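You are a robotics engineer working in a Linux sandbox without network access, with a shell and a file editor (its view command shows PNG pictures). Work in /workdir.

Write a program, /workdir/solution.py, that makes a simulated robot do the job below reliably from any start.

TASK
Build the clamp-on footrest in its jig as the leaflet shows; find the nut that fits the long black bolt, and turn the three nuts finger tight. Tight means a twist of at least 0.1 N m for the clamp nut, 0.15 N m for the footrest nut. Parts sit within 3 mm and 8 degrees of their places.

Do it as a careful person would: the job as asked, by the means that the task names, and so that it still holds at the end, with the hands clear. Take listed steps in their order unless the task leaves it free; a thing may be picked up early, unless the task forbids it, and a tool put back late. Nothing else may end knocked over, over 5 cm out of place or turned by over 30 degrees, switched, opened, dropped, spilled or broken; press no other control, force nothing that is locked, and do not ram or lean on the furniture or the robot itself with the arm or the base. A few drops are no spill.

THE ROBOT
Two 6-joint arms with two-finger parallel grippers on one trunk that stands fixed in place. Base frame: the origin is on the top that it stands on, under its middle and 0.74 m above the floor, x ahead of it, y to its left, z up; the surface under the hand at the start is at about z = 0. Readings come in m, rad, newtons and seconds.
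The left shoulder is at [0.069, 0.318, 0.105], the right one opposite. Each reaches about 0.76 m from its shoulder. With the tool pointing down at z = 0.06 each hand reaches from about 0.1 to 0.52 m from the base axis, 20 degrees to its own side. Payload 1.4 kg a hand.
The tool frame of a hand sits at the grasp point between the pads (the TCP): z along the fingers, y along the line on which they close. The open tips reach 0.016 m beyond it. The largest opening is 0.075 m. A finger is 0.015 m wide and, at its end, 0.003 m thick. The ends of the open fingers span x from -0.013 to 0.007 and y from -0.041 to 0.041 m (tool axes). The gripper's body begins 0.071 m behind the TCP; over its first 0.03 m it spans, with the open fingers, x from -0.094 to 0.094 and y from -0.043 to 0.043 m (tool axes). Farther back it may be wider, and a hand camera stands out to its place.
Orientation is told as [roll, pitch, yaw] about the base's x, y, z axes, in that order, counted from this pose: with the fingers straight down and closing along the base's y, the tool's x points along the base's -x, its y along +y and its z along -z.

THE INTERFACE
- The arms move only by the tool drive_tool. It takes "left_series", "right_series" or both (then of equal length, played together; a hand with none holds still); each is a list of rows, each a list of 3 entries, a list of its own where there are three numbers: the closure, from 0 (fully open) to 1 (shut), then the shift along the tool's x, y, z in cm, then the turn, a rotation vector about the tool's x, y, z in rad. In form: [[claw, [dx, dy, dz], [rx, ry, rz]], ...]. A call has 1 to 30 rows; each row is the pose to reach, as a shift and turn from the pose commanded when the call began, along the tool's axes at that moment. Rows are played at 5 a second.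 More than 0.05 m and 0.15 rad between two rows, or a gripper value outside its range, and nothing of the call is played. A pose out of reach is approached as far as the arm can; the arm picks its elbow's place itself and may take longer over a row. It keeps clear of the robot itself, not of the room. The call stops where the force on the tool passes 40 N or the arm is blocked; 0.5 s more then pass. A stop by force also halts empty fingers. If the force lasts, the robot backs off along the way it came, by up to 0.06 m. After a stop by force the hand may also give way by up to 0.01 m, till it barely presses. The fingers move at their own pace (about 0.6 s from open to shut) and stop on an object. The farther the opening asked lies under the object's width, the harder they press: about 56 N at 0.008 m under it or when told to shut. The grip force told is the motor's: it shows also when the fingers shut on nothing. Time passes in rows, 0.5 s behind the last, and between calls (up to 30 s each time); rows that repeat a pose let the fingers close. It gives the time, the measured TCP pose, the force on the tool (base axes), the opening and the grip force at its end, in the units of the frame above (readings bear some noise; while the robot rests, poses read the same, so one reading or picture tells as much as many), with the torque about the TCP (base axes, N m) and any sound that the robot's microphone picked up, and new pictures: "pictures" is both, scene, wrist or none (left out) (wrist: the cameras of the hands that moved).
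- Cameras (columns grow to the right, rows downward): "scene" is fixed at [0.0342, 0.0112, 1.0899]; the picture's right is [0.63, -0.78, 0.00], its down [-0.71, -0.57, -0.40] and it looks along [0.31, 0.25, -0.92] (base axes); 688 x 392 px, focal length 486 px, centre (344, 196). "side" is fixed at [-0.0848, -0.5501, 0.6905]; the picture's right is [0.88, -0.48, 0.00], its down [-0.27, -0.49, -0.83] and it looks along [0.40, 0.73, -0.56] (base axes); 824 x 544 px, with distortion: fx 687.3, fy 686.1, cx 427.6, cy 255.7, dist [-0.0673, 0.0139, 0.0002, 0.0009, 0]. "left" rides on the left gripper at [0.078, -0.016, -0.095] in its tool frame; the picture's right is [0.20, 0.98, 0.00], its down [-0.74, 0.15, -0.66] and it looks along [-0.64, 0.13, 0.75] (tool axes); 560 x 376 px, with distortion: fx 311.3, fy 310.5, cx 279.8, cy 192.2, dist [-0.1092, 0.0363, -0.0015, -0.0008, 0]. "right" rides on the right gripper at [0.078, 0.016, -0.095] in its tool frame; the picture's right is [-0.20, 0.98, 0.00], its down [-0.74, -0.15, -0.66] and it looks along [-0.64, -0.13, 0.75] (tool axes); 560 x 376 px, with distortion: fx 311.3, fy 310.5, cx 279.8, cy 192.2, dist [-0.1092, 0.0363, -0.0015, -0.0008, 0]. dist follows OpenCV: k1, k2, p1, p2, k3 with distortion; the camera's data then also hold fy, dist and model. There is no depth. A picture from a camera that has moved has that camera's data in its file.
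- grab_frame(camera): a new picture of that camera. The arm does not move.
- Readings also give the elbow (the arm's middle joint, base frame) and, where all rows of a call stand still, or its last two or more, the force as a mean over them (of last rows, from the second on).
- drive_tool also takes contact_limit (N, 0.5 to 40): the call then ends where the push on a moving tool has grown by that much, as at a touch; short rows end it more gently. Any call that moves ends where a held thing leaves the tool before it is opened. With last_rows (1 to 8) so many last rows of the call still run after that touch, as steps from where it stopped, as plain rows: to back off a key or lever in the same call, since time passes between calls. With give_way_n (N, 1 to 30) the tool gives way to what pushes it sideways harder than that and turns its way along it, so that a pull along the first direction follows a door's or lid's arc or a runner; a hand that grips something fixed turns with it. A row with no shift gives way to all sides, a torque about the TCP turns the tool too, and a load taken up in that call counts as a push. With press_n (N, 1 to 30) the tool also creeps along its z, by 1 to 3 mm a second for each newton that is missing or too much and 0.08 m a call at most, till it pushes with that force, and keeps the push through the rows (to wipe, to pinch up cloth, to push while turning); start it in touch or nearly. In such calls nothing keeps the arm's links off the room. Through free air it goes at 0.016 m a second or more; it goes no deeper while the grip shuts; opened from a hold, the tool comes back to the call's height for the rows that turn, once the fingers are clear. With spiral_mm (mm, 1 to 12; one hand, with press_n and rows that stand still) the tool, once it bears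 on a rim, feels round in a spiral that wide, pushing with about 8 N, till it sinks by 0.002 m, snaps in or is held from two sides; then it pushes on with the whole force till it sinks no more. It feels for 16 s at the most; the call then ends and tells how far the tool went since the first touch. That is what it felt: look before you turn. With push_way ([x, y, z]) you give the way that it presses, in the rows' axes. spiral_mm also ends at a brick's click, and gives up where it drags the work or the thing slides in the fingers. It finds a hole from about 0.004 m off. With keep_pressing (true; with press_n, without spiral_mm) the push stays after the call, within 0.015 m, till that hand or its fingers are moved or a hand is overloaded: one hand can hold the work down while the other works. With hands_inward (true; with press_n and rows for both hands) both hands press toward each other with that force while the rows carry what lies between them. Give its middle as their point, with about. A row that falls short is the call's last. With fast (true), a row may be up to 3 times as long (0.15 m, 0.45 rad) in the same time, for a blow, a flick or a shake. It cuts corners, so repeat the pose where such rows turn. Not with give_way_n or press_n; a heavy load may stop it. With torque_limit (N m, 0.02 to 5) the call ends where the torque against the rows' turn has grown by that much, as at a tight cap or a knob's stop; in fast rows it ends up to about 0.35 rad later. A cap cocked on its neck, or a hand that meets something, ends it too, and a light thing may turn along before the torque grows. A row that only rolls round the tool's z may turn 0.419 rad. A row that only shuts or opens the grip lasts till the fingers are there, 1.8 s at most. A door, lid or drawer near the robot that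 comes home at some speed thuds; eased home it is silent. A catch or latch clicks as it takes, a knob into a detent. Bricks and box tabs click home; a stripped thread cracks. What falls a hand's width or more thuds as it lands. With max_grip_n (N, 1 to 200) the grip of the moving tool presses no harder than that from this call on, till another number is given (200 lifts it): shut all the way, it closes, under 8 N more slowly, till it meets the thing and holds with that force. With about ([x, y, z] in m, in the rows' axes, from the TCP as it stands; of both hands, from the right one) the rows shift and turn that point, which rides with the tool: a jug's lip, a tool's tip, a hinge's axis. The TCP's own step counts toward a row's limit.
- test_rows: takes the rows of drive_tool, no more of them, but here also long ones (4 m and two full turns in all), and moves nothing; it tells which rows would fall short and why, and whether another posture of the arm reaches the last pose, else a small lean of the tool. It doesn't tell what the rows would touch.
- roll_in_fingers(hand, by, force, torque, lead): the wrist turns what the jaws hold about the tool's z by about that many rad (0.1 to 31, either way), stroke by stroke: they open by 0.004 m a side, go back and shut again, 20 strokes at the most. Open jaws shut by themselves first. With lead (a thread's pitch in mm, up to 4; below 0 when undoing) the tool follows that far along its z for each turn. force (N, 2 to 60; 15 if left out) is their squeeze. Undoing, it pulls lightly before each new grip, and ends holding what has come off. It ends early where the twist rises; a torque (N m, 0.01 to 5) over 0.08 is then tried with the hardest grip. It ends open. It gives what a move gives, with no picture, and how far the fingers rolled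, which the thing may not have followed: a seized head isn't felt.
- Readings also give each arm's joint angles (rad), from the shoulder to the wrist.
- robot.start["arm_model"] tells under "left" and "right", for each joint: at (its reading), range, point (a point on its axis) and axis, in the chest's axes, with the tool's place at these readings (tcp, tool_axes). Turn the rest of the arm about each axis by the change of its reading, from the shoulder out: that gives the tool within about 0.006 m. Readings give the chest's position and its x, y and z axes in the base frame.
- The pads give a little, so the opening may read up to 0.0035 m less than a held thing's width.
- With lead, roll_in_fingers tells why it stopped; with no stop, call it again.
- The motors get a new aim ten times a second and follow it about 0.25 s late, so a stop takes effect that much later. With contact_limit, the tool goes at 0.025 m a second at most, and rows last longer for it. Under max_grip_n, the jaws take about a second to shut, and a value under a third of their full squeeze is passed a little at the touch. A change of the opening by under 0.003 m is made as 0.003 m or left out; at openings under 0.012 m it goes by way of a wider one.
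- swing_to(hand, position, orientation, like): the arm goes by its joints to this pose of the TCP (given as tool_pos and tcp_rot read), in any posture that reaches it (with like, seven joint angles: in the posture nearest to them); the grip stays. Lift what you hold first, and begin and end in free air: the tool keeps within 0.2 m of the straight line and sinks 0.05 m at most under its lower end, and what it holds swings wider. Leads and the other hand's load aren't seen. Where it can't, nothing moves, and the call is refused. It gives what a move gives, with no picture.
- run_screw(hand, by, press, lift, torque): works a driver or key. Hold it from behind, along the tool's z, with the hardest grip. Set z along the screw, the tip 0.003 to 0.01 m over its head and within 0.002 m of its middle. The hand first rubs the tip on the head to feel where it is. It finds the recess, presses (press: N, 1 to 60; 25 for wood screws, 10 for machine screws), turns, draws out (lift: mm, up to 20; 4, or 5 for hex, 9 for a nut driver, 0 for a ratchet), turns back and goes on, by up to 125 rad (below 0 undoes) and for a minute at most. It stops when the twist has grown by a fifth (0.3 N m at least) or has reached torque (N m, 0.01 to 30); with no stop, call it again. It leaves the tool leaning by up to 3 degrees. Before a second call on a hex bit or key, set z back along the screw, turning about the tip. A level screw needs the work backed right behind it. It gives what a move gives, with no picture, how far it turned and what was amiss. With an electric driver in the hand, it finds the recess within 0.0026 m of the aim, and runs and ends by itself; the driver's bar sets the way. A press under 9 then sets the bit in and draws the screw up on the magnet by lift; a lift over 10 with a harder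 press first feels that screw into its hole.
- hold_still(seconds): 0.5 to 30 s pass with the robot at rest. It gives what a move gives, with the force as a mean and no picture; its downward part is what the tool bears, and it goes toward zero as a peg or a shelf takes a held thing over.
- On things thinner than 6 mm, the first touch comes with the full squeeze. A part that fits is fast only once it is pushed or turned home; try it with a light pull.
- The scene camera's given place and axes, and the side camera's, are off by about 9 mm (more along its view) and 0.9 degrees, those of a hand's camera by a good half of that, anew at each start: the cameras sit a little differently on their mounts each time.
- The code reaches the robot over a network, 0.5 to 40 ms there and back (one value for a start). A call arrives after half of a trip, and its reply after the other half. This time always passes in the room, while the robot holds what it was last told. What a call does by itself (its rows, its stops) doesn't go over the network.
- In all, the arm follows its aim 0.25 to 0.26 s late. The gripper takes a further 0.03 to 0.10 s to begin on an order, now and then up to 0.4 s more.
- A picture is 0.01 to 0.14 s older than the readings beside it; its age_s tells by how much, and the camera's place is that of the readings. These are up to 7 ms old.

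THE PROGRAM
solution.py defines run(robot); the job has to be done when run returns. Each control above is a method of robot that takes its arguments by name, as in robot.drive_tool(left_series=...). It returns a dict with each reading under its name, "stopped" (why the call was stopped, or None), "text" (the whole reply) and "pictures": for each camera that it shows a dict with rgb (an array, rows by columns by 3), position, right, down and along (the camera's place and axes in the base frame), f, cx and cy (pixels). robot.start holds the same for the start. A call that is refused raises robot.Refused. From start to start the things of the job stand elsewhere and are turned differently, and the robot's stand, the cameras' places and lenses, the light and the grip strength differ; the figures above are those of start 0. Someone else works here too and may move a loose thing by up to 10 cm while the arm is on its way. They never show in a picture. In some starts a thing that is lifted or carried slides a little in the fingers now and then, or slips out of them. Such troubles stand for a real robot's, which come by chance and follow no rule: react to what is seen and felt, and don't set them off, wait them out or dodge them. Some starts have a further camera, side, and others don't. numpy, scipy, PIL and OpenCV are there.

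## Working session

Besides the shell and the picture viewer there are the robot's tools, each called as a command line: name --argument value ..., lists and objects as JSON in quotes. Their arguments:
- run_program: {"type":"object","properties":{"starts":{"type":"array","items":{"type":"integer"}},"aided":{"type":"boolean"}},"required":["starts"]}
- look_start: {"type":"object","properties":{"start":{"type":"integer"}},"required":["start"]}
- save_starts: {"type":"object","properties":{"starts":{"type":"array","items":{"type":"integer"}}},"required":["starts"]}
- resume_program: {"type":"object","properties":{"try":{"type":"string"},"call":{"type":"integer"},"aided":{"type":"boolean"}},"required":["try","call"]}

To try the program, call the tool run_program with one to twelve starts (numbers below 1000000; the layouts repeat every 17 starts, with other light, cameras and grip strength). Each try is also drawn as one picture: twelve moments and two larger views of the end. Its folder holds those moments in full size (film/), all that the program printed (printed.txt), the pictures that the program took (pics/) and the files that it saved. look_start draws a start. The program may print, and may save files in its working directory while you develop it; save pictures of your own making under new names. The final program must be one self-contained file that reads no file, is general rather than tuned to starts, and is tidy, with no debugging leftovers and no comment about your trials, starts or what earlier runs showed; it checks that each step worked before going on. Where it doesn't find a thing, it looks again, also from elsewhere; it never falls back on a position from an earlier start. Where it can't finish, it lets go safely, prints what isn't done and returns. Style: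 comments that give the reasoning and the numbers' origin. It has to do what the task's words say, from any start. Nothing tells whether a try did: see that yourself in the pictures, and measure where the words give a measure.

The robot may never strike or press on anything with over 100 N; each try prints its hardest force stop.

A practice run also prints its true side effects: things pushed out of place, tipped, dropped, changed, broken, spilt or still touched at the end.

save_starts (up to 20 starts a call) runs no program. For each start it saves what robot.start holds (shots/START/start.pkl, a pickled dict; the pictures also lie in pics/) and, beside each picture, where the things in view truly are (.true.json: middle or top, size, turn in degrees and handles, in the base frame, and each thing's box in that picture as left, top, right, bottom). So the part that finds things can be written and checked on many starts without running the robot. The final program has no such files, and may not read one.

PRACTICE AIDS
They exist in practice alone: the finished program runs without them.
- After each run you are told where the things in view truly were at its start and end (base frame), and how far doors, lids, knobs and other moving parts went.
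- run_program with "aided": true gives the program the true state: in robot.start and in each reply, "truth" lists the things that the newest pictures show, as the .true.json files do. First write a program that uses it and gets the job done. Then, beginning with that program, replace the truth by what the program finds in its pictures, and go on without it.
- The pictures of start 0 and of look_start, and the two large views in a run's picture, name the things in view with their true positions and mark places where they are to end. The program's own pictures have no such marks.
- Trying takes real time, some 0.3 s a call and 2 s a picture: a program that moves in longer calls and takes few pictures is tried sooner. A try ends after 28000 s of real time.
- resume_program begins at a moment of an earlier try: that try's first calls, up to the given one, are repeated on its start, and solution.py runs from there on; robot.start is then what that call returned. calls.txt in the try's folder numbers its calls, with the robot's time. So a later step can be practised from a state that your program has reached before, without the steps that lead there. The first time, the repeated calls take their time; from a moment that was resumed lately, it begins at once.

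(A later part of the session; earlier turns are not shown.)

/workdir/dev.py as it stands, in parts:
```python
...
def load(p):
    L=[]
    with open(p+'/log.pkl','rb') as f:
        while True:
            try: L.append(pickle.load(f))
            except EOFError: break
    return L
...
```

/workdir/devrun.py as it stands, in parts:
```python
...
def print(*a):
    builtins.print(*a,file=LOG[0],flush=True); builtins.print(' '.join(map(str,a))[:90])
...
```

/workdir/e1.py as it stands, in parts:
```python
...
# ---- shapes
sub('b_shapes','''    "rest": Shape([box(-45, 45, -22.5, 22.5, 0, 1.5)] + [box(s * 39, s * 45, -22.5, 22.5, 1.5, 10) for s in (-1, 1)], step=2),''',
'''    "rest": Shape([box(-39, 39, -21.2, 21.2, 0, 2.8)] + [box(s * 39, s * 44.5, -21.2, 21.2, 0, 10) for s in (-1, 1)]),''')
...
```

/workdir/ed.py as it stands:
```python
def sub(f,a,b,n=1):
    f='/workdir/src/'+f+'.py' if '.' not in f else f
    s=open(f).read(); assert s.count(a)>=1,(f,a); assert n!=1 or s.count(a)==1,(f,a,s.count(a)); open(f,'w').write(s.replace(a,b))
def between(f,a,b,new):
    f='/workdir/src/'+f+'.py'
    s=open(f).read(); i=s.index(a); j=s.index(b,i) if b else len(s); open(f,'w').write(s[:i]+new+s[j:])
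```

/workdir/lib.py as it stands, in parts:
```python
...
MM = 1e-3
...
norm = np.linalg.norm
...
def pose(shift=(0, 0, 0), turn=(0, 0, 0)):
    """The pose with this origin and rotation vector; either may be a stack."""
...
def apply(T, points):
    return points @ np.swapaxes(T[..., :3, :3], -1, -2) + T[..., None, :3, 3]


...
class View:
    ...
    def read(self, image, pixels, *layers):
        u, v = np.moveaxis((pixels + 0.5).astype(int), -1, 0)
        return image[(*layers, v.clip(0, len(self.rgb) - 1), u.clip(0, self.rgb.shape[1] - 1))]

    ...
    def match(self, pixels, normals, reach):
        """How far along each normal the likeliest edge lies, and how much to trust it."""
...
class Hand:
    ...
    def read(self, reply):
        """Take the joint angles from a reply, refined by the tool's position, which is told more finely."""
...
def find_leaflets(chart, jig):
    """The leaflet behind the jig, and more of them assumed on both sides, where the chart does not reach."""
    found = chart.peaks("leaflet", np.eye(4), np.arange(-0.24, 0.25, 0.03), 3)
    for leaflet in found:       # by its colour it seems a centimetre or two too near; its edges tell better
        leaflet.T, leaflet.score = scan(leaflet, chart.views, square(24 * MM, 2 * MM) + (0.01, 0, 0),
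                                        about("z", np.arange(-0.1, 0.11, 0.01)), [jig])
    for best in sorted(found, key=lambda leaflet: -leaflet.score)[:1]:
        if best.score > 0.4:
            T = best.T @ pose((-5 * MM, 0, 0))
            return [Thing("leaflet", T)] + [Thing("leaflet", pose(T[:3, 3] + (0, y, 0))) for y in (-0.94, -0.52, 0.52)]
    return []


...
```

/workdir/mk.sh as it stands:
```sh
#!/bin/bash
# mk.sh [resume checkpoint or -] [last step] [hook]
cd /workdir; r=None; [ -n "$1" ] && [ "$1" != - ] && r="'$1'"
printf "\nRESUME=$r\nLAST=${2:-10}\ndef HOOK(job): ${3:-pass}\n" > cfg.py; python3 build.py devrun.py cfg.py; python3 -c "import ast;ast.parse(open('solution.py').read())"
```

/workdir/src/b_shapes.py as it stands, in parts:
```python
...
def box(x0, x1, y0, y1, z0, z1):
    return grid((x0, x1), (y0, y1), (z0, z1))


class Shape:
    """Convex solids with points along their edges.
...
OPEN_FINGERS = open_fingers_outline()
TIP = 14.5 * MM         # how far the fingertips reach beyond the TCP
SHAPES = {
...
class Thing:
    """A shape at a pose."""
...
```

```bash
cd /workdir; cat > e.py <<'EOF'
from ed import *
sub('h_find','''    """The leaflet behind the jig, and more of them assumed on both sides, where the chart does not reach."""''',
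'''    """The leaflet behind the jig, the wall behind that, and the other work places' leaflets, which are assumed."""''')
sub('h_find','''            T = best.T @ pose((-5 * MM, 0, 0))
            return [Thing("leaflet", T)] + [Thing("leaflet", pose(T[:3, 3] + (0, y, 0))) for y in (-0.94, -0.52, 0.52)]
''','''            own = Thing("leaflet", best.T @ pose((-5 * MM, 0, 0)))
            wall = Thing("wall", pose((apply(best.T, own.shape.corners)[:, 0].max(), 0, 0)), WALL)
            return [own, wall] + [Thing("leaflet", pose(own.T[:3, 3] - (0, y, 0))) for y in (0.52, 0.94)]
''')
sub('b_shapes','''TIP = 14.5''','''WALL = Shape([box(0, 100, -1000, 1000, 0, 900)], step=100)
TIP = 14.5''')
EOF
python3 e.py; ./mk.sh; sed -n 1,75p src/b_shapes.py
```

```text
# ---------------------------------------------------------------------------------- shapes

def ring(radius, z, x=0, y=0, n=24):
    angle = np.arange(n) * 2 * PI / n
    return np.c_[x + radius * np.cos(angle), y + radius * np.sin(angle), np.full(n, float(z))]


def cylinder(radius, z0, z1, x=0, y=0, n=24):
    return np.vstack([ring(radius, z0, x, y, n), ring(radius, z1, x, y, n)])


def box(x0, x1, y0, y1, z0, z1):
    return grid((x0, x1), (y0, y1), (z0, z1))


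class Shape:
    """Convex solids with points along their edges.

    Of smooth solids only the outline shows. Holes are loops on the top or, at z = 0, on the underside;
    grooves are loops round the z axis, and lines show from the +x side.
    """

    def __init__(self, solids, holes=(), smooth=(), grooves=(), lines=(), step=1.2, flush=False):
        self.solids = [points * MM for points in list(solids) + list(smooth)]
        self.corners = np.vstack(self.solids)
        self.planes, edges = [], []
        for k, points in enumerate(self.solids):
            hull = ConvexHull(points)
            self.planes.append(np.unique(hull.equations.round(6), axis=0))
            faces = hull.equations[:, :3]
            for f, (corners, neighbours) in enumerate(zip(hull.simplices, hull.neighbors)):
                for j, g in enumerate(neighbours):
                    cos = faces[f] @ faces[g]
                    if g > f and cos < 0.9999 and (k < len(solids) or cos > 0.8):
                        edges.append([*points[np.delete(corners, j)], faces[f], faces[g]])
        for loop in holes:
            normal = (0, 0, 1 if loop[0, 2] else -1)
            edges += [[a * MM, b * MM, normal, normal] for a, b in zip(loop, np.roll(loop, 1, 0))]
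        for loop in grooves:
            outward = loop * (1, 1, 0) / norm(loop[:, :2], axis=1)[:, None]
            edges += [[a * MM, b * MM, n, n] for a, b, n in zip(loop, np.roll(loop, 1, 0), outward)]
        for line in lines:
            edges += [[a * MM, b * MM, (1, 0, 0), (1, 0, 0)] for a, b in zip(line, line[1:])]
        a, b, left, right = np.transpose(edges, (1, 0, 2))
        length = norm(b - a, axis=1)
        count = np.maximum(1, np.round(length / (step * MM))).astype(int)
        e = np.repeat(np.arange(len(a)), count)
        along = np.concatenate([(np.arange(n) + 0.5) / n for n in count])
        points = a[e] + (b - a)[e] * along[:, None]
        self.balls = [self.ball(solid) for solid in self.solids]
        self.centre, self.radius = self.ball(self.corners)
        if flush:       # the solids join without a step, so that the edges of their joints do not show
            inside = [self.distance(points + 0.3 * MM * (s * left + t * right)[e], MM) < 0 for s, t in ((1, -1), (-1, 1))]
            shows = ~np.any(inside, 0)
            points, e = points[shows], e[shows]
        self.points = points
        self.tangents = ((b - a) / length[:, None])[e]
        self.faces = np.stack([left[e], right[e]])
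        cos = (left * right).sum(1)[e]
        self.sharp = (cos < 0.8) | (cos > 0.99999)

    @staticmethod
    def ball(points):
        centre = (points.max(0) + points.min(0)) / 2
        return centre, norm(points - centre, axis=1).max()

    def hides(self, eye, points, grow):
        """Which points lie behind the solids, grown by so much, as seen from the eye."""
        length = norm(points - eye, axis=1)
        rays = (points - eye) / length[:, None]
        hidden = np.zeros(len(points), bool)
        for planes, (centre, radius) in zip(self.planes, self.balls):
            off = centre - eye
```

```bash
cd /workdir; cat src/i_grip.py; cat dev.py
```

```text
# ---------------------------------------------------------------------------------- grips

# For each kind: the grips' places along its x, turns about its z (at 0 the fingers close along its y)
# and widths; the heights of the fingertips over its origin; and how much of the pads lies on it.
GRIPS = {
    "bolt": ([(0, yaw, 12) for yaw in (0, 15, 30, 45)], (45, 60, 75, 88), 12),
    "U-bolt": ([(0, 90, 46)], (36, 44), 12),
    "tube": ([(x, 0, 28) for x in (-28, -22, 22, 28)], (-6,), 11),
    "saddle": ([(-19, 0, 22.2), (19, 0, 22.2), (0, 0, 22.2), (0, 90, 58.2)], (3, 6), 10),
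    "bracket": ([(x, yaw, 30) for x in range(-44, 29, 9) for yaw in (0, 180)], (-3, 0.5), 6),
    "rubber": ([(0, 0, 34)], (20, 32, 45, 56), 12),
    "washer": ([(0, 0, 32)], (0.3,), 3),
    "clamp nut": ([(0, 0, 12.9)], (5.5,), 6),
    "footrest nut": ([(0, 0, 19)], (6,), 8),
}
PAD = np.array([(x, 0, z) for z in np.arange(-10, 14.51, 0.25) for x in np.arange(-30, 6.31, 0.35)]) * MM
PAD = PAD[FINGER.distance(PAD, 0.01) < 1e-6]
SQUEEZE = {"rubber": 14}        # in newtons, where it is not to be the hardest
GAP = 5 * MM            # between each open finger and the part
LIFT = np.array([0, 5, 20, 35]) * MM    # the way up from the table that has to be free


def leaning_grips(places, band):
    """The tool's poses, the widths and the costs of grips at some places, each with its width and cost.

    A place is a pose between the fingertips, and the pads hold on for a band above it. A grip may
    lean about the line on which the fingers close: the wrist cannot hold the tool upright high
    over the table, and the gripper has to keep clear of the long bolt.
    """
    found = []
    for pitch in np.arange(-1.2, 1.21, 0.1):
        leaning = about("y", pitch) @ DOWN
        pad = apply(leaning, PAD)
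        lowest = pad[:, 2].min()
        middle = pad[pad[:, 2] < lowest + band, 0].mean()
        found += [(place @ pose((-middle, 0, -lowest)) @ leaning, width, cost + (pitch + 0.1) ** 2)
                  for place, width, cost in places]
    return [np.array(column) for column in zip(*found)]


@functools.cache
def grips(kind):
    """All grips on a kind, in its own frame. Far from its middle, a part's weight twists it in the fingers."""
    places, heights, band = GRIPS[kind]
    return leaning_grips([(pose((x * MM, 0, height * MM)) @ about("z", np.radians(yaw)), width * MM,
                           (x / 80) ** 2 + 0.3 * (0 < height < 1))
                          for (x, yaw, width), height in itertools.product(places, heights)], band * MM)


def rough_grips(thing):
    """Grips that only serve to put a part elsewhere, however it lies; in its own frame.

    The fingers close level and low. They may start from beside the part, and draw it away from what is near.
    """
    is_round, places = LOOKS[thing.kind][1] < 2 and abs(thing.T[2, 2]) > 0.99, []
    for back in inv(thing.T) @ thing.place @ about("z", [0, PI / 2] if thing.kind == "saddle" else [0]):
        points = apply(inv(back), thing.shape.points)
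        for x in [0] if is_round else np.linspace(-0.3, 0.3, 5) * np.ptp(points[:, 0]):
            y, z = points[abs(points[:, 0] - x) < 6 * MM, 1:].T
            middle = (y.min() + y.max()) / 2
            height = z[abs(y - middle) > np.ptp(y) / 2 - 0.3 * MM].min()
            T = back @ pose((x, middle, max(height - 6 * MM, 0.7 * MM)))
            places += [(T @ about("z", yaw), np.ptp(y), (x / 0.08) ** 2)
                       for yaw in np.arange(0, 6.2, PI / 12 if is_round else PI)]
    T, widths, costs = leaning_grips(places, 8 * MM)
    body = thing.shape.distance(apply(T, BODY_BALLS[:, :3]).reshape(-1, 3), 0.04).reshape(len(T), -1)
    keep = (body - BODY_BALLS[:, 3]).min(1) > 2 * MM
    aside = np.outer((0, -0.5, 0.5, -1, 1), (OPEN - widths[keep]) / 2 - GAP)
    return ((T[keep] @ pose(np.multiply.outer(aside, (0, 1, 0)))).reshape(-1, 4, 4),
            (widths[keep] + 2 * abs(aside)).ravel(), (costs[keep] + 25 * abs(aside)).ravel())


def twins(kind):
    """The turns about its z that leave a part as it is."""
    return about("z", np.arange(0, 2 * PI - 0.01, LOOKS[kind][1] or PI / 12))


def raised(poses, heights):
    """For each pose, the way straight up from it."""
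    return up(heights) @ poses[:, None]


def own_width(thing, grip, width):
    """A thing's width in a grip, which may start from beside it."""
    return width - 2 * abs(apply(inv(grip), thing.shape.centre[None])[0, 1])


def lifted(hand, thing, poses):
    """The ways up from the table for a thing at these poses, its own or twins of that; slant by slant.

    Only next to the arm's base is there a need to slant. A thing that leans is gripped aslant,
    where the lower finger rides on the table till it has closed.
    """
    tilt = tilt_of(thing.T)
    sunk = (GAP + 4 * MM) * np.sin(tilt) - apply(thing.T, thing.shape.corners)[:, 2].min()
    slants = SLANTS if norm(thing.centre[:2] - hand.arm.base) < 0.12 else SLANTS[:1]
    ways = way_up(LIFT, slants)[:, None] @ up(max(sunk, 0) * (thing.kind == "bracket" and tilt < 1)) @ poses[:, None]
    return ways.reshape(-1, len(LIFT), 4, 4)


def plan_grip(bench, hand, choices, ends, thing=None, spurned=()):
    """The best of these grips for a part that has to go along one of the ways given for each end of its trip.

    Each end is a stack of ways, and each way a stack of the part's poses, from where it rests.
    thing is the part, if it has yet to be taken, and spurned lists poses of the tool that have failed.
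    Returns the cost, the grip's pose and width, and which way to take at each end; or None.
    """
    T, widths, costs = choices
    paths, rough = [], []
    for ways in ends:
        tools = ways[:, None] @ T[:, None]
        paths.append(hand.solve(tools))
        x, y, z, height = np.moveaxis(tools[:, :, 0, 2], -1, 0)
        tips = height + TIP * z - 5 * MM * abs(x) - (widths / 2 + GAP) * abs(y)
        room = hand.arm.room(paths[-1]).min(2) * (tips > 0)
        rough.append(np.where(room > 0.03, 2 * ramp(room, 0.25, 0) ** 2, np.inf))
        gap = hand.own_gap(paths[-1][room > 0.03]).min(1)
        rough[-1][room > 0.03] += np.where(gap > -3 * MM, np.maximum(1.4 - gap / 0.013, 0) ** 2, np.inf)
        for failed in spurned:      # it is the same with the fingers' places changed
            off = inv(failed) @ tools[:, :, 0]
            turn = 2 - abs(off[..., 1, 1]) - off[..., 2, 2]
            rough[-1] += 2 * np.exp(-(norm(off[..., :3, 3], axis=-1) / 0.012) ** 2 - turn / 0.1)
    bounds = costs + sum(cost.min(0) for cost in rough)
    best = None
    for j in np.argsort(bounds):
        if bounds[j] >= (best[0] - 0.05 if best else np.inf):
            break
        total, chosen = costs[j], []
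        for q, cost in zip(paths, rough):
            ways = np.flatnonzero(np.isfinite(cost[:, j]))
            gap = bench.clearance(hand, q[ways, j].reshape(-1, 6), widths[j] + 2 * GAP).reshape(len(ways), -1)
            # Where the part rests, the fingertips are meant to be close to what it rests on.
            least = gap[:, 1:].min(1)
            if thing and not chosen and own_width(thing, T[j], widths[j]) < widths[j] - GAP:
                for opening in np.linspace(own_width(thing, T[j], widths[j]), widths[j], 3):     # they close a long way
                    gap[:, 0] = np.minimum(gap[:, 0], bench.clearance(hand, q[ways, j, 0], opening, skip=[thing]))
            cost = np.where((gap[:, 0] > 0) & (least > 1.5 * MM), cost[ways, j] + 3 * ramp(least, 4.5 * MM, 0) ** 2, np.inf)
            limit = best[0] if best else np.inf
            k = next((k for k in np.argsort(cost) if total + cost[k] < limit and hand.allowed(q[ways[k], j])), None)
            if k is None:
                break
            total += cost[k]
            chosen.append(ways[k])
        else:
            best = total, T[j], widths[j], chosen
    return best


def still_gripped(part, tool, width, shifts):
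    """Those of the shifts that leave some of a held part between the pads."""
    pad = apply(tool, PAD[::37] + (0, width / 2, 0))
    distance = part.shape.distance(apply(inv(part.T), (pad - shifts[:, None]).reshape(-1, 3)), 0.01)
    return shifts[(distance.reshape(len(shifts), -1).min(1) < 2.5 * MM) | (norm(shifts, axis=1) < 2 * MM)]


def between_pads(part, views, tool, width, others, touching):
    """The pose of a held part, which may have slid and swung between the pads; only upward if it touches something."""
    pads = tool @ up(0.008)

    def shown(T):
        return sum(len(view.edges(part.shape, inv(view.T) @ T)[0]) for view in views) + 1

    def refined(T):
        """A pose in which less of the part shows fits more easily by chance, and counts less."""
        trial = Thing(part.kind, T, part.shape)
        trial.T = locate(trial, views, [2 * MM, 0.3 * MM, 2 * MM, 0.01, 0.04, 0.015], (5, 4, 3, 2, 2), others, pads)
        return trial.T, scan(trial, views, np.zeros((1, 3)))[1] * min(shown(trial.T) / shown(part.T) / 0.8, 1)

    def merit(trial):
        """Scores vary by 0.05 or so. Only a clearly better fit proves a slide, and small slides are the likelier."""
        slide = norm(apply(trial[0], part.shape.points) - apply(part.T, part.shape.points), axis=1).mean()
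        return trial[1] - 0.08 * ramp(slide, 3 * MM, 7 * MM) - 3 * slide

    shifts = grid(np.arange(-30, 30.1, 1.2), [0], np.arange(-18, 30.1, 1.2)) @ tool[:3, :3].T * MM
    shifts = still_gripped(part, tool, width, shifts[shifts[:, 2] > (-2 * MM if touching else -1)])
    swings = inv(part.T) @ pads @ about("y", np.arange(-0.45, 0.46, 0.03)) @ inv(pads) @ part.T
    rough = [scan(part, views, shifts, [swing], slack=1.2 * MM) for swing in swings]
    return max([refined(T) for T in [part.T] + [T for T, _ in sorted(rough, key=merit)[-5:]]], key=merit)[0]
import pickle,time,numpy as np
from kin import *
class Log:
    """records every call and reply"""
    def __init__(s,robot):
        s.r=robot; s.start=robot.start; s.Refused=robot.Refused; s.f=open('log.pkl','wb'); s.n=0; s.last=robot.start
        pickle.dump(('start',{},robot.start),s.f); s.f.flush()
    def __getattr__(s,name):
        def f(**k):
            t=time.time()
            s.n+=1
            r=getattr(s.r,name)(**k)
            if 'left_joint angles' in r: s.last=r
            r2=dict(r); r2['_real']=time.time()-t; r2['_n']=s.n
            pickle.dump((name,k,r2),s.f); s.f.flush()
            return r
        return f
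    def note(s,tag,**k): pickle.dump(('note:'+tag,k,{}),s.f); s.f.flush()
def load(p):
    L=[]
    with open(p+'/log.pkl','rb') as f:
        while True:
            try: L.append(pickle.load(f))
            except EOFError: break
    return L
class H:
    def __init__(s,robot,hand):
        s.r=robot; s.h=hand; s.arm=Arm(robot.start,hand); s.last=robot.start; s.claw=0; s.cp=None
    @property
    def p(s): return np.array(s.last[s.h+'_tool_pos'])
    @property
    def R(s): return rpy2R(s.last[s.h+'_tcp_rot'])
    @property
    def q(s): return np.array(s.last[s.h+'_joint angles'])[IDX]
    def swing(s,p,R):
        s.last=s.r.swing_to(hand=s.h,position=[float(x) for x in p],orientation=[float(x) for x in R2rpy(R)]); s.cp=np.array(p,float); s.cR=R
        s.r.note('cmd',p=s.cp,R=s.cR)
    def path(s,poses,**k):
        rows=[[s.claw,(100*s.cR.T@(p-s.cp)).tolist(),Rot.from_matrix(s.cR.T@R).as_rotvec().tolist()] for p,R in poses]
        s.last=s.r.drive_tool(**{s.h+'_series':rows},**k); s.cp=np.array(poses[-1][0],float); s.cR=poses[-1][1]
        s.r.note('cmd',p=s.cp,R=s.cR)
        return s.last
    def go(s,p,R,step=0.03,astep=0.12,hold=0,**k):
        p=np.array(p,float); w=Rot.from_matrix(R@s.cR.T).as_rotvec()
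        n=min(30-hold,int(max(1,np.ceil(np.linalg.norm(p-s.cp)/step),np.ceil(np.linalg.norm(w)/astep))))
        return s.path([(s.cp+(p-s.cp)*i/n,rv(w*i/n)@s.cR) for i in range(1,n+1)]+[(p,R)]*hold,**k)
    def look(s): return s.r.grab_frame(camera=s.h)['pictures'][s.h]
import io,sys
class _P(pickle.Pickler):
    def persistent_id(s,o):
        if isinstance(o,Log): return ('robot',)
        if isinstance(o,type) and o.__name__ in('Job','Hand','Arm','Bench','Thing','Shape','View','Step'): return ('class',o.__name__)
        if type(o).__name__=='Shape':
            g=type(o).__init__.__globals__
            for k,v in [*g['SHAPES'].items(),('jig',g['JIG'])]:
                if v is o: return ('shape',k)
def save(job,robot,name):
    with open(name+'.ck','wb') as f: _P(f).dump((job,robot.n))
    r=robot.last; pickle.dump((r['time'],np.r_[r['left_joint angles'],r['right_joint angles']]),open(name+'.key','wb'))
    return robot.n
def restore(path,robot,g):
    class U(pickle.Unpickler):
        def persistent_load(s,p):
            if p[0]=='robot': return robot
            if p[0]=='class': return g[p[1]]
            return g['JIG'] if p[1]=='jig' else g['SHAPES'][p[1]]
    job,n=U(open('/workdir/runs/'+path+'.ck','rb')).load()
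    if robot is not None: robot.n=n
    return job

def which(start,prefix):
    import glob
    q=np.r_[start['left_joint angles'],start['right_joint angles']]; best=[]
    for f in glob.glob('/workdir/runs/%s*/s*.key'%(prefix or '')):
        t,k=pickle.load(open(f,'rb')); best.append((round(np.abs(k-q).sum()+abs(t-start['time'])/100,2),f[14:-4]))
    return min(best)[1]
def upgrade(job,first):
    job.lookouts=[]; job.bench.wary=0
    for h in job.hands:
        if h.sample: h.sample.crept=np.eye(4)
    if not hasattr(job,'failed'):
        job.failed=[]; job.last_seen={}; job.lying=None
        for i,s in enumerate(job.steps): s.aim=s.thing.T if s.thing else None; s.stuck=False; s.done=i<first
```

run_program --starts '[151,168,119,120,121,122,126,127]' --aided true

```text
start 151: the program ran to its end; ended at 2704 s after 1183 calls; force stops 0; side effects: none; picture: runs/030_start151/film.png
truly, at the start (base frame, m): clamp u-bolt middle [0.183, 0.235, 0.033], turned -90.0 degrees; long black footrest bolt middle [0.117, 0.254, 0.053], turned -91.0 degrees; crash bar tube middle [0.041, 0.116, 0.014], turned 91.0 degrees; clamp saddle middle [0.501, 0.292, 0.007], turned 163.0 degrees; footrest bracket middle [0.186, 0.072, 0.013], turned -95.0 degrees; footrest rubber middle [0.429, 0.26, 0.036], turned -136.0 degrees; footrest washer middle [0.334, -0.09, 0.002], turned -114.0 degrees; clamp nut middle [0.259, -0.176, 0.006], turned 15.0 degrees; clamp nut middle [0.083, 0.004, 0.006], turned 144.0 degrees; footrest nut middle [0.061, -0.147, 0.007], turned -57.0 degrees; large bezel middle [0.293, -0.335, 0.007], turned -90.0 degrees; small bezel middle [0.288, -0.253, 0.007], turned -90.0 degrees; fuel gauge middle [0.2, -0.261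, 0.013], turned -90.0 degrees; speedometer middle [0.2, -0.34, 0.013], turned -90.0 degrees; undersize nut middle [0.263, -0.105, 0.007], turned -70.0 degrees; leaflet middle [0.557, -0.505, 0.133], turned -90.0 degrees
truly, at the end (base frame, m): clamp u-bolt middle [0.298, 0.11, 0.043], turned -90.0 degrees; long black footrest bolt middle [0.298, 0.038, 0.099], turned -95.0 degrees; crash bar tube middle [0.297, 0.11, 0.034], turned 90.0 degrees; clamp saddle middle [0.298, 0.109, 0.049], turned 90.0 degrees; footrest bracket middle [0.298, 0.083, 0.059], turned -91.0 degrees; footrest rubber middle [0.298, 0.038, 0.098], turned 115.0 degrees; footrest washer middle [0.298, 0.038, 0.135], turned -57.0 degrees; clamp nut middle [0.298, 0.129, 0.067], turned 96.0 degrees; clamp nut middle [0.298, 0.091, 0.067], turned 87.0 degrees; footrest nut middle [0.298, 0.038, 0.144], turned 70.0 degrees; warning bulb middle [0.173, -0.5, 0.016], turned -90.0 degrees; warning bulb middle [0.173, -0.458, 0.016], turned -90.0 degrees; warning bulb middle [0.173, -0.416, 0.016], turned -90.0 degrees; speedometer middle [0.2, -0.34, 0.013], turned -90.0 degrees; large bezel middle [0.293, -0.335, 0.007], turned -90.0 degrees; fuel gauge middle [0.2, -0.261, 0.013], turned -90.0 degrees
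truly, parts that move: door lever turns from 0 (shut) to 40 (open) degrees: -0 at the start, -0 to -0 on the way, -0 at the end
bring left bolt 1.06 lean 0.30 slant 1 width 42.0
bring left clamp nut 0.95 lean 0.60 slant 0 width 12.9
DONE

start 168: the program ran to its end; ended at 2410 s after 1077 calls; force stops 0; side effects: none; picture: runs/030_start168/film.png
truly, at the start (base frame, m): clamp u-bolt middle [0.183, 0.235, 0.033], turned -90.0 degrees; long black footrest bolt middle [0.117, 0.254, 0.053], turned -91.0 degrees; crash bar tube middle [0.041, 0.116, 0.014], turned 91.0 degrees; clamp saddle middle [0.501, 0.292, 0.007], turned 163.0 degrees; footrest bracket middle [0.186, 0.072, 0.013], turned -95.0 degrees; footrest rubber middle [0.429, 0.26, 0.036], turned -136.0 degrees; footrest washer middle [0.334, -0.09, 0.002], turned -114.0 degrees; clamp nut middle [0.259, -0.176, 0.006], turned 15.0 degrees; clamp nut middle [0.083, 0.004, 0.006], turned 144.0 degrees; footrest nut middle [0.061, -0.147, 0.007], turned -57.0 degrees; large bezel middle [0.293, -0.335, 0.007], turned -90.0 degrees; small bezel middle [0.288, -0.253, 0.007], turned -90.0 degrees; fuel gauge middle [0.2, -0.261, 0.013], turned -90.0 degrees; speedometer middle [0.2, -0.34, 0.013], turned -90.0 degrees; undersize nut middle [0.263, -0.105, 0.007], turned -70.0 degrees; leaflet middle [0.557, -0.505, 0.133], turned -90.0 degrees
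truly, at the end (base frame, m): clamp u-bolt middle [0.298, 0.11, 0.043], turned -90.0 degrees; long black footrest bolt middle [0.298, 0.038, 0.099], turned -95.0 degrees; crash bar tube middle [0.298, 0.109, 0.034], turned 90.0 degrees; clamp saddle middle [0.299, 0.109, 0.049], turned 89.0 degrees; footrest bracket middle [0.299, 0.083, 0.059], turned -91.0 degrees; footrest rubber middle [0.298, 0.038, 0.098], turned 133.0 degrees; footrest washer middle [0.298, 0.038, 0.135], turned -56.0 degrees; clamp nut middle [0.298, 0.129, 0.067], turned 89.0 degrees; clamp nut middle [0.298, 0.091, 0.067], turned 94.0 degrees; footrest nut middle [0.298, 0.038, 0.144], turned 68.0 degrees; warning bulb middle [0.173, -0.458, 0.016], turned -90.0 degrees; warning bulb middle [0.173, -0.416, 0.016], turned -90.0 degrees; speedometer middle [0.2, -0.34, 0.013], turned -90.0 degrees; large bezel middle [0.293, -0.335, 0.007], turned -90.0 degrees; fuel gauge middle [0.2, -0.261, 0.013], turned -90.0 degrees; small bezel middle [0.288, -0.253, 0.007], turned -90.0 degrees
bring left bolt 1.04 lean 0.40 slant 1 width 42.0
bring left clamp nut 0.93 lean 0.60 slant 0 width 12.9
DONE

start 119: the program ran to its end; ended at 2404 s after 1067 calls; force stops 0; side effects: none; picture: runs/030_start119/film.png
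truly, at the start (base frame, m): clamp u-bolt middle [0.233, 0.535, 0.033], turned -90.0 degrees; long black footrest bolt middle [0.169, 0.578, 0.053], turned -84.0 degrees; crash bar tube middle [0.478, 0.577, 0.014], turned 81.0 degrees; clamp saddle middle [0.349, 0.494, 0.007], turned 24.0 degrees; footrest bracket middle [0.251, 0.362, 0.011], turned -84.0 degrees; footrest rubber middle [0.063, 0.438, 0.036], turned 130.0 degrees; footrest washer middle [0.396, 0.224, 0.007], turned -94.0 degrees; clamp nut middle [0.146, 0.361, 0.006], turned -118.0 degrees; clamp nut middle [0.431, 0.28, 0.006], turned 36.0 degrees; footrest nut middle [0.139, 0.217, 0.007], turned -51.0 degrees; leaflet middle [0.607, -0.205, 0.133], turned -90.0 degrees; warning bulb middle [0.223, -0.158, 0.016], turned -90.0 degrees; warning bulb middle [0.223, -0.116, 0.016], turned -90.0 degrees; large bezel middle [0.343, -0.035, 0.007], turned -90.0 degrees; friction plate middle [0.408, -0.585, 0.012], turned -90.0 degrees; speedometer middle [0.25, -0.04, 0.013], turned -90.0 degrees
truly, at the end (base frame, m): clamp u-bolt middle [0.348, 0.41, 0.043], turned -90.0 degrees; long black footrest bolt middle [0.348, 0.338, 0.099], turned -95.0 degrees; crash bar tube middle [0.347, 0.409, 0.034], turned 90.0 degrees; clamp saddle middle [0.348, 0.409, 0.049], turned 90.0 degrees; footrest bracket middle [0.348, 0.383, 0.059], turned -91.0 degrees; footrest rubber middle [0.348, 0.338, 0.098], turned 11.0 degrees; footrest washer middle [0.348, 0.338, 0.135], turned -1.0 degrees; clamp nut middle [0.348, 0.391, 0.067], turned 5.0 degrees; clamp nut middle [0.348, 0.429, 0.067], turned -19.0 degrees; footrest nut middle [0.348, 0.338, 0.144], turned -23.0 degrees; friction plate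 middle [0.275, -0.585, 0.012], turned -90.0 degrees; friction plate middle [0.142, -0.585, 0.012], turned -90.0 degrees; friction plate middle [0.408, -0.585, 0.012], turned -90.0 degrees; lifter plate middle [0.138, -0.696, 0.013], turned -90.0 degrees; oversize nut middle [0.313, 0.255, 0.008], turned -50.0 degrees; undersize nut middle [0.313, 0.195, 0.007], turned -70.0 degrees
bring left bracket 1.73 lean 0.55 slant 0 width 30.0
bring left footrest nut 0.25 lean 0.40 slant 0 width 19.0
DONE

start 120: the program ran to its end; ended at 2314 s after 1015 calls; force stops 0; side effects: none; picture: runs/030_start120/film.png
truly, at the start (base frame, m): clamp u-bolt middle [0.233, 0.585, 0.033], turned -90.0 degrees; long black footrest bolt middle [0.11, 0.542, 0.053], turned -129.0 degrees; crash bar tube middle [0.45, 0.552, 0.014], turned -168.0 degrees; clamp saddle middle [0.327, 0.663, 0.007], turned -71.0 degrees; footrest bracket middle [0.233, 0.436, 0.013], turned -88.0 degrees; footrest rubber middle [0.407, 0.654, 0.036], turned 130.0 degrees; footrest washer middle [0.456, 0.351, 0.002], turned -81.0 degrees; clamp nut middle [0.355, 0.2, 0.006], turned 100.0 degrees; clamp nut middle [0.186, 0.241, 0.006], turned 103.0 degrees; footrest nut middle [0.151, 0.398, 0.007], turned -30.0 degrees; leaflet middle [0.607, -0.155, 0.133], turned -90.0 degrees; friction plate middle [0.408, -0.535, 0.012], turned -90.0 degrees; warning bulb middle [0.223, -0.108, 0.016], turned -90.0 degrees; warning bulb middle [0.223, -0.066, 0.016], turned -90.0 degrees; large bezel middle [0.343, 0.015, 0.007], turned -90.0 degrees; speedometer middle [0.25, 0.01, 0.013], turned -90.0 degrees
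truly, at the end (base frame, m): clamp u-bolt middle [0.348, 0.46, 0.043], turned -90.0 degrees; long black footrest bolt middle [0.348, 0.388, 0.099], turned -155.0 degrees; crash bar tube middle [0.347, 0.46, 0.034], turned -90.0 degrees; clamp saddle middle [0.348, 0.46, 0.049], turned -90.0 degrees; footrest bracket middle [0.348, 0.433, 0.059], turned -90.0 degrees; footrest rubber middle [0.348, 0.388, 0.098], turned 51.0 degrees; footrest washer middle [0.348, 0.388, 0.135], turned 168.0 degrees; clamp nut middle [0.348, 0.441, 0.067], turned 63.0 degrees; clamp nut middle [0.348, 0.479, 0.067], turned 132.0 degrees; footrest nut middle [0.348, 0.388, 0.144], turned -7.0 degrees; friction plate middle [0.275, -0.535, 0.012], turned -90.0 degrees; friction plate middle [0.142, -0.535, 0.012], turned -90.0 degrees; friction plate middle [0.408, -0.535, 0.012], turned -90.0 degrees; lifter plate middle [0.138, -0.646, 0.013], turned -90.0 degrees; oversize nut middle [0.313, 0.305, 0.008], turned -50.0 degrees; undersize nut middle [0.313, 0.245, 0.007], turned -70.0 degrees
truly, parts that move: door lever turns from 0 (shut) to 40 (open) degrees: -0 at the start, -0 to -0 on the way, -0 at the end
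DONE

start 121: the program ran to its end; ended at 2566 s after 1195 calls; force stops 0; side effects: none; picture: runs/030_start121/film.png
truly, at the start (base frame, m): clamp u-bolt middle [0.233, 0.285, 0.033], turned -90.0 degrees; long black footrest bolt middle [0.251, 0.389, 0.053], turned -72.0 degrees; crash bar tube middle [0.416, 0.323, 0.014], turned -4.0 degrees; clamp saddle middle [0.466, 0.082, 0.007], turned -88.0 degrees; footrest bracket middle [0.231, 0.045, 0.009], turned -79.0 degrees; footrest rubber middle [0.177, 0.221, 0.036], turned -83.0 degrees; footrest washer middle [0.435, -0.028, 0.002], turned -62.0 degrees; clamp nut middle [0.274, 0.21, 0.006], turned 7.0 degrees; clamp nut middle [0.165, -0.003, 0.006], turned 143.0 degrees; footrest nut middle [0.434, -0.106, 0.007], turned 32.0 degrees; large bezel middle [0.343, -0.285, 0.007], turned -90.0 degrees; small bezel middle [0.338, -0.203, 0.007], turned -90.0 degrees; speedometer middle [0.25, -0.29, 0.013], turned -90.0 degrees; fuel gauge middle [0.25, -0.211, 0.013], turned -90.0 degrees; leaflet middle [0.604, 0.165, 0.133], turned -94.0 degrees; leaflet middle [0.607, -0.455, 0.133], turned -90.0 degrees
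truly, at the end (base frame, m): clamp u-bolt middle [0.348, 0.16, 0.043], turned -90.0 degrees; long black footrest bolt middle [0.348, 0.088, 0.099], turned 145.0 degrees; crash bar tube middle [0.347, 0.16, 0.034], turned -90.0 degrees; clamp saddle middle [0.349, 0.16, 0.049], turned -91.0 degrees; footrest bracket middle [0.348, 0.133, 0.059], turned -90.0 degrees; footrest rubber middle [0.348, 0.088, 0.098], turned -124.0 degrees; footrest washer middle [0.348, 0.088, 0.135], turned 6.0 degrees; clamp nut middle [0.348, 0.141, 0.067], turned 8.0 degrees; clamp nut middle [0.348, 0.179, 0.067], turned -126.0 degrees; footrest nut middle [0.348, 0.088, 0.143], turned 47.0 degrees; warning bulb middle [0.223, -0.408, 0.016], turned -90.0 degrees; speedometer middle [0.25, -0.29, 0.013], turned -90.0 degrees; large bezel middle [0.343, -0.285, 0.007], turned -90.0 degrees; fuel gauge middle [0.25, -0.211, 0.013], turned -90.0 degrees; small bezel middle [0.338, -0.203, 0.007], turned -90.0 degrees; leaflet middle [0.607, -0.455, 0.133], turned -90.0 degrees
Trouble: the clamp nut has moved
DONE

start 122: the program ran to its end; ended at 2549 s after 1182 calls; force stops 0; side effects: none; picture: runs/030_start122/film.png
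truly, at the start (base frame, m): clamp u-bolt middle [0.233, 0.385, 0.033], turned -90.0 degrees; long black footrest bolt middle [0.197, 0.475, 0.053], turned -104.0 degrees; crash bar tube middle [0.401, 0.464, 0.014], turned 122.0 degrees; clamp saddle middle [0.139, 0.384, 0.007], turned 140.0 degrees; footrest bracket middle [0.252, 0.139, 0.009], turned -87.0 degrees; footrest rubber middle [0.267, 0.474, 0.036], turned -94.0 degrees; footrest washer middle [0.39, 0.053, 0.002], turned -100.0 degrees; clamp nut middle [0.155, 0.309, 0.006], turned 24.0 degrees; clamp nut middle [0.038, 0.131, 0.006], turned -94.0 degrees; footrest nut middle [0.213, 0.042, 0.007], turned -10.0 degrees; large bezel middle [0.343, -0.185, 0.007], turned -90.0 degrees; warning bulb middle [0.223, -0.308, 0.016], turned -90.0 degrees; warning bulb middle [0.223, -0.266, 0.016], turned -90.0 degrees; leaflet middle [0.607, -0.355, 0.133], turned -90.0 degrees; speedometer middle [0.25, -0.19, 0.013], turned -90.0 degrees; small bezel middle [0.338, -0.103, 0.007], turned -90.0 degrees
truly, at the end (base frame, m): clamp u-bolt middle [0.348, 0.26, 0.043], turned -90.0 degrees; long black footrest bolt middle [0.348, 0.188, 0.099], turned 145.0 degrees; crash bar tube middle [0.348, 0.26, 0.034], turned 90.0 degrees; clamp saddle middle [0.348, 0.26, 0.049], turned -90.0 degrees; footrest bracket middle [0.348, 0.233, 0.059], turned -90.0 degrees; footrest rubber middle [0.348, 0.188, 0.098], turned -28.0 degrees; footrest washer middle [0.348, 0.188, 0.135], turned -89.0 degrees; clamp nut middle [0.348, 0.28, 0.068], turned 90.0 degrees; clamp nut middle [0.348, 0.242, 0.068], turned 135.0 degrees; footrest nut middle [0.348, 0.188, 0.144], turned -55.0 degrees; warning bulb middle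 [0.223, -0.35, 0.016], turned -90.0 degrees; warning bulb middle [0.223, -0.308, 0.016], turned -90.0 degrees; warning bulb middle [0.223, -0.266, 0.016], turned -90.0 degrees; friction plate middle [0.275, -0.735, 0.012], turned -90.0 degrees; friction plate middle [0.142, -0.735, 0.012], turned -90.0 degrees; speedometer middle [0.25, -0.19, 0.013], turned -90.0 degrees
truly, parts that move: door lever turns from 0 (shut) to 40 (open) degrees: -0 at the start, -0 to -0 on the way, -0 at the end
Trouble: the left hand has come down on something
Trouble: the left hand has come down on something
DONE

start 126: the program ran to its end; ended at 2449 s after 1067 calls; force stops 0; side effects: none; picture: runs/030_start126/film.png
truly, at the start (base frame, m): clamp u-bolt middle [0.233, 0.585, 0.033], turned -90.0 degrees; long black footrest bolt middle [0.19, 0.564, 0.053], turned -81.0 degrees; crash bar tube middle [0.123, 0.575, 0.014], turned -177.0 degrees; clamp saddle middle [0.15, 0.468, 0.007], turned -82.0 degrees; footrest bracket middle [0.241, 0.318, 0.003], turned -94.0 degrees; footrest rubber middle [0.461, 0.526, 0.036], turned 162.0 degrees; footrest washer middle [0.47, 0.308, 0.002], turned -119.0 degrees; clamp nut middle [0.268, 0.172, 0.006], turned -163.0 degrees; clamp nut middle [0.394, 0.168, 0.006], turned 97.0 degrees; footrest nut middle [0.451, 0.24, 0.007], turned -169.0 degrees; oversize nut middle [0.313, 0.305, 0.008], turned -50.0 degrees; undersize nut middle [0.313, 0.245, 0.007], turned -70.0 degrees; small bezel middle [0.338, 0.097, 0.007], turned -90.0 degrees; leaflet middle [0.607, -0.155, 0.133], turned -90.0 degrees; warning bulb middle [0.223, -0.15, 0.016], turned -90.0 degrees; friction plate middle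 [0.408, -0.535, 0.012], turned -90.0 degrees
truly, at the end (base frame, m): clamp u-bolt middle [0.348, 0.46, 0.043], turned -90.0 degrees; long black footrest bolt middle [0.348, 0.388, 0.099], turned -35.0 degrees; crash bar tube middle [0.347, 0.46, 0.034], turned -90.0 degrees; clamp saddle middle [0.348, 0.46, 0.049], turned -90.0 degrees; footrest bracket middle [0.348, 0.433, 0.059], turned -91.0 degrees; footrest rubber middle [0.348, 0.388, 0.098], turned -142.0 degrees; footrest washer middle [0.348, 0.388, 0.135], turned -171.0 degrees; clamp nut middle [0.348, 0.441, 0.067], turned -160.0 degrees; clamp nut middle [0.348, 0.479, 0.067], turned 67.0 degrees; footrest nut middle [0.348, 0.388, 0.144], turned -66.0 degrees; friction plate middle [0.275, -0.535, 0.012], turned -90.0 degrees; friction plate middle [0.142, -0.535, 0.012], turned -90.0 degrees; friction plate middle [0.408, -0.535, 0.012], turned -90.0 degrees; oversize nut middle [0.313, 0.305, 0.008], turned -50.0 degrees; lifter plate middle [0.138, -0.646, 0.013], turned -90.0 degrees; undersize nut middle [0.313, 0.245, 0.007], turned -70.0 degrees
Trouble: the tube has moved
Trouble: the left arm stopped: stopped in row 11 (left hand): the held thing left the tool
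TROUBLE dropped at [107.0,531.9,56.8]
DONE

start 127: the program ran to its end; ended at 2281 s after 1071 calls; force stops 0; side effects: none; picture: runs/030_start127/film.png
truly, at the start (base frame, m): clamp u-bolt middle [0.233, 0.285, 0.033], turned -90.0 degrees; long black footrest bolt middle [0.2, 0.35, 0.053], turned -104.0 degrees; crash bar tube middle [0.462, 0.234, 0.014], turned -175.0 degrees; clamp saddle middle [0.323, 0.368, 0.007], turned 6.0 degrees; footrest bracket middle [0.229, 0.13, 0.013], turned -99.0 degrees; footrest rubber middle [0.465, 0.381, 0.036], turned 129.0 degrees; footrest washer middle [0.475, -0.014, 0.002], turned -97.0 degrees; clamp nut middle [0.269, 0.236, 0.006], turned -27.0 degrees; clamp nut middle [0.258, -0.056, 0.006], turned 112.0 degrees; footrest nut middle [0.482, 0.13, 0.007], turned -38.0 degrees; large bezel middle [0.343, -0.285, 0.007], turned -90.0 degrees; small bezel middle [0.338, -0.203, 0.007], turned -90.0 degrees; speedometer middle [0.25, -0.29, 0.013], turned -90.0 degrees; fuel gauge middle [0.25, -0.211, 0.013], turned -90.0 degrees; warning bulb middle [0.223, -0.366, 0.016], turned -90.0 degrees; warning bulb middle [0.223, -0.408, 0.016], turned -90.0 degrees
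truly, at the end (base frame, m): clamp u-bolt middle [0.348, 0.16, 0.043], turned -90.0 degrees; long black footrest bolt middle [0.348, 0.088, 0.099], turned 145.0 degrees; crash bar tube middle [0.349, 0.16, 0.034], turned 90.0 degrees; clamp saddle middle [0.348, 0.16, 0.049], turned -91.0 degrees; footrest bracket middle [0.349, 0.133, 0.059], turned -90.0 degrees; footrest rubber middle [0.348, 0.088, 0.098], turned 21.0 degrees; footrest washer middle [0.348, 0.088, 0.135], turned -125.0 degrees; clamp nut middle [0.348, 0.141, 0.067], turned -18.0 degrees; clamp nut middle [0.348, 0.179, 0.067], turned -76.0 degrees; footrest nut middle [0.348, 0.088, 0.143], turned -14.0 degrees; warning bulb middle [0.223, -0.45, 0.016], turned -90.0 degrees; warning bulb middle [0.223, -0.408, 0.016], turned -90.0 degrees; warning bulb middle [0.223, -0.366, 0.016], turned -90.0 degrees; speedometer middle [0.25, -0.29, 0.013], turned -90.0 degrees; large bezel middle [0.343, -0.285, 0.007], turned -90.0 degrees; fuel gauge middle [0.25, -0.211, 0.013], turned -90.0 degrees
DONE
```

```bash
cd /workdir; grep -n "Trouble" -B6 -A6 runs/030_start122/notes.txt | cut -c1-250; echo ....; grep -n "checkpoint 6" -A48 runs/030_start122/notes.txt | grep -v "sight\|miss" | cut -c1-420
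```

```text
50- down 0 [-0.3,0.9,1.2] [4.1,-9.5,3.2] [0.2, 0.2, 3.2]
51- seated tube 0.80 [0.4,0.3,-0.3] tilt 0.00
52-checkpoint 3 call 251
53-inspect saddle 3 [0.82] saddle [140.0,387.0,0.0] 0.0
54-saddle plan 0.69 pitch 0.6 [15.2,0.0,18.3] slant 1
55- over 0.97 [-1.0,0.0,0.0]
56:Trouble: the left hand has come down on something
57-inspect saddle 3 [0.82] saddle [144.5,390.8,0.0] 0.0
58-saddle plan 1.87 pitch 0.7 [14.4,0.0,20.9] slant 0
59- over 0.94 [-0.5,-0.5,0.0]
60:Trouble: the left hand has come down on something
61-inspect saddle 3 [0.86] saddle [143.7,390.9,-0.0] 0.0
62-saddle plan 2.44 pitch 0.3 [18.3,0.0,21.6] slant 0
63- over 0.89 [-0.5,0.0,0.0]
64- at [-0.6,0.0,-0.7] 6.0 [-0.9, 0.0, 1.3]
65- held 0.84 0.80 1.0 -0.5
66- sight 0.69 S [1.1,0.1,-1.4] [-1.9,8.6,1.9] arm [-0.3,0.2,0.2] [0.8,-0.2,-0.7]
....
115:checkpoint 6 call 504
116-inspect clamp nut 3 [0.52 0.35] clamp nut [156.3,310.6,-0.0] 0.0
117-clamp nut plan 0.79 pitch 0.4 [1.1,0.0,21.1] slant 1
118- over 0.58 [-1.0,-0.5,0.0]
119- at [0.4,0.2,-0.0] 5.4 [0.8, 2.6, -1.2]
120- held 0.41 0.41 0.5 -1.0
127-  in True [0.0,0.0,0.0] [0.2,-2.0,4.7]
128- nut on [-0.1,47.7,68.7,1000.0] 8
129- seated clamp nut 0.30 [3.0,3.0,3.8] tilt 0.00
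130- seated clamp nut 0.40 [2.8,3.6,4.3] tilt 0.00
131- strokes pitch 0.1 [8.2  6.46]
132-  flange 0.0156
133-  T 0.82 z68.2 w12.2/12.2 m0.06  T 1.04 z68.0 w12.2/12.2 m0.05  T 1.05 z67.8 w12.2/12.2 m0.06  T 1.05 z67.6 w12.2/12.2 m0.06  T 1.05 z67.4 w12.2/12.2 m0.07  T 1.04 z67.2 w12.2/12.2 m0.04  T 1.05 z66.9 w12.2/12.2 m0.04  T 1.05 z66.7 w12.2/12.2 m0.09  T 1.05 z66.5 w12.2/12.2 m0.06  T 1.05 z66.3 w12.2/12.2 m0.01  T 1.04 z66.1 w12.2/12.2 m0.11  T 1.05 z65.9 w12.2/12.2 m0.05  T 1.05 z65.7 w12.2/12.2 m0.09  T 1.04 z65.
134- seated clamp nut 0.64 [-0.5,0.7,0.6] tilt 0.00
135- strokes pitch -0.2 [7.33 4.19]
136-  T 3.04 z65.4 w12.2/12.2 m0.07  T 2.10 z64.9 w12.2/12.2 m0.06  T 2.09 z64.5 w12.2/12.2 m0.07  T 2.09 z64.1 w12.2/12.2 m0.08  T 2.10 z63.7 w12.2/11.8 m0.04  T 2.09 z63.3 w12.2/12.2 m0.04  T 2.09 z62.9 w12.2/12.2 m0.07  T 1.16 z62.6 w12.2/12.2 m0.06
137- seated clamp nut 0.68 [0.6,0.3,2.7] tilt 0.00
138- strokes pitch -0.5 [6.54 4.28]
139-  T 1.48 z62.1 w12.2/12.2 m0.06  T 2.08 z61.7 w12.2/12.2 m0.07  T 2.10 z61.3 w12.2/12.2 m0.08  T 0.61 z61.1 w12.2/12.2 m0.11
140- strokes pitch -0.2 [7.33 4.19]
141-  T 3.04 z64.1 w12.2/12.2 m0.06  T 2.09 z63.7 w12.2/12.2 m0.03  T 1.13 z63.4 w12.2/11.8 m0.10
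142- strokes pitch 0.1 [8.2  6.54]
143-  T 1.29 z60.9 w12.2/11.8 m0.08  T 1.05 z60.7 w12.2/12.2 m0.07  T 1.04 z60.5 w12.2/12.2 m0.12  T 1.05 z60.3 w12.2/12.2 m0.19  T 0.59 z60.1 w12.2/12.2 m0.02
144- strokes pitch -0.2 [7.33 4.19]
145-  T 3.04 z62.8 w12.2/12.2 m0.13  T 2.08 z62.4 w12.2/12.2 m0.14  T 1.12 z62.2 w12.2/12.2 m0.21
146- strokes pitch 0.1 [8.2  6.54]
147-  T 0.04 z60.1 w12.2/12.5 m-0.03
148- strokes pitch -0.2 [7.33 4.19]
149-  T 1.05 z62.0 w12.2/12.2 m-0.17
150- strokes pitch 0.1 [8.2  6.54]
151-  T 0.01 z60.1 w12.2/12.5 m0.05
152- seated clamp nut 0.60 [-0.2,1.0,-0.5] tilt 0.01
153- seated clamp nut 0.71 [0.4,1.2,-0.4] tilt 0.01
154-checkpoint 7 call 906
155-inspect rubber 3 [0.89] rubber [269.1,475.4,0.0] 0.0
156-rubber plan 0.04 pitch -0.3 [-3.5,0.0,35.6] slant 0
157- over 0.87 [0.5,0.0,0.0]
158- at [-0.4,-0.6,-0.5] 19.9 [2.7, 2.3, 0.2]
159- held 0.45 0.40 2.0 -6.5
```

```bash
cd /workdir; cat > t45.py <<'EOF'
import glob,re
seen=set()
for f in sorted(glob.glob('runs/0[1-9]*/notes.txt')):
    L=open(f).read().split('\n'); kind=None
    for i,l in enumerate(L):
        m=re.match(r'(?:bring \w+ )?(bolt|U-bolt|tube|saddle|bracket|clamp nut|rubber|washer|footrest nut) (plan|\d)',l)
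        if m: kind=m[1]
        if 'left the tool' in l or 'slipped out' in l:
            d=[x for x in L[i:i+3] if 'dropped' in x]
            print(f[5:-10],kind,'|',L[i-1][:28],'|',l[9:70].replace('the left arm stopped: ',''),d[0][19:] if d else '', 'DONE' if 'DONE' in L[-2] else L[-2][:30])
EOF
python3 t45.py; ls runs | wc -l; ls runs/0[12][0-9]*/notes.txt | wc -l; cat > t46.py <<'EOF'
import glob,pickle,sys,collections,numpy as np
for run in sorted(glob.glob('runs/'+sys.argv[1]+'*')):
    f=open(run+'/log.pkl','rb'); S=[]; F=0
    while True:
        try: n,k,r=pickle.load(f)
        except EOFError: break
        for key in r:
            if 'sound' in key or 'heard' in key: S.append((round(r['time']),r[key]))
        if 'left_force' in r: F=max(F,np.linalg.norm(r['left_force']),np.linalg.norm(r['right_force']))
    print(run[5:],round(F),S[:6])
EOF
python3 t46.py 030
```

```text
017_start28 saddle |  at [0.3,0.3,2.4] | he left arm stopped: stopped in row 7 (left hand): the held t [465.3,182.8,41.5] TROUBLE the clamp nut is not o
018_start31 tube |  sight 0.85  [-0.3,0.0,1.4]  | he left arm stopped: stopped in row 9 (left hand): the held t [368.6,261.3,136.5] TROUBLE no tube is to be seen
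023_start50 saddle |  held 0.71 0.53 0.5 -0.5 | stopped in row 12 (left hand): the held [300.8,113.4,130.4] FAILED saddle given up after 5
025_start50 saddle |  held 0.70 0.44 1.5 -0.5 | stopped in row 12 (left hand): the held [300.8,114.5,130.5] DONE
026_start64 footrest nut | put down footrest nut [199.0 | stopped in row 17 (left hand): the held [200.4,523.9,71.2] TROUBLE dropped at [200.4,523.
030_start126 tube |  at [-0.2,-0.2,0.3] 8.0 [1.1 | stopped in row 11 (left hand): the held [107.0,531.9,56.8] DONE
97
68
030_start119 13 []
030_start120 10 []
030_start121 10 []
030_start122 15 []
030_start126 12 []
030_start127 9 []
030_start151 13 []
030_start168 12 []
```

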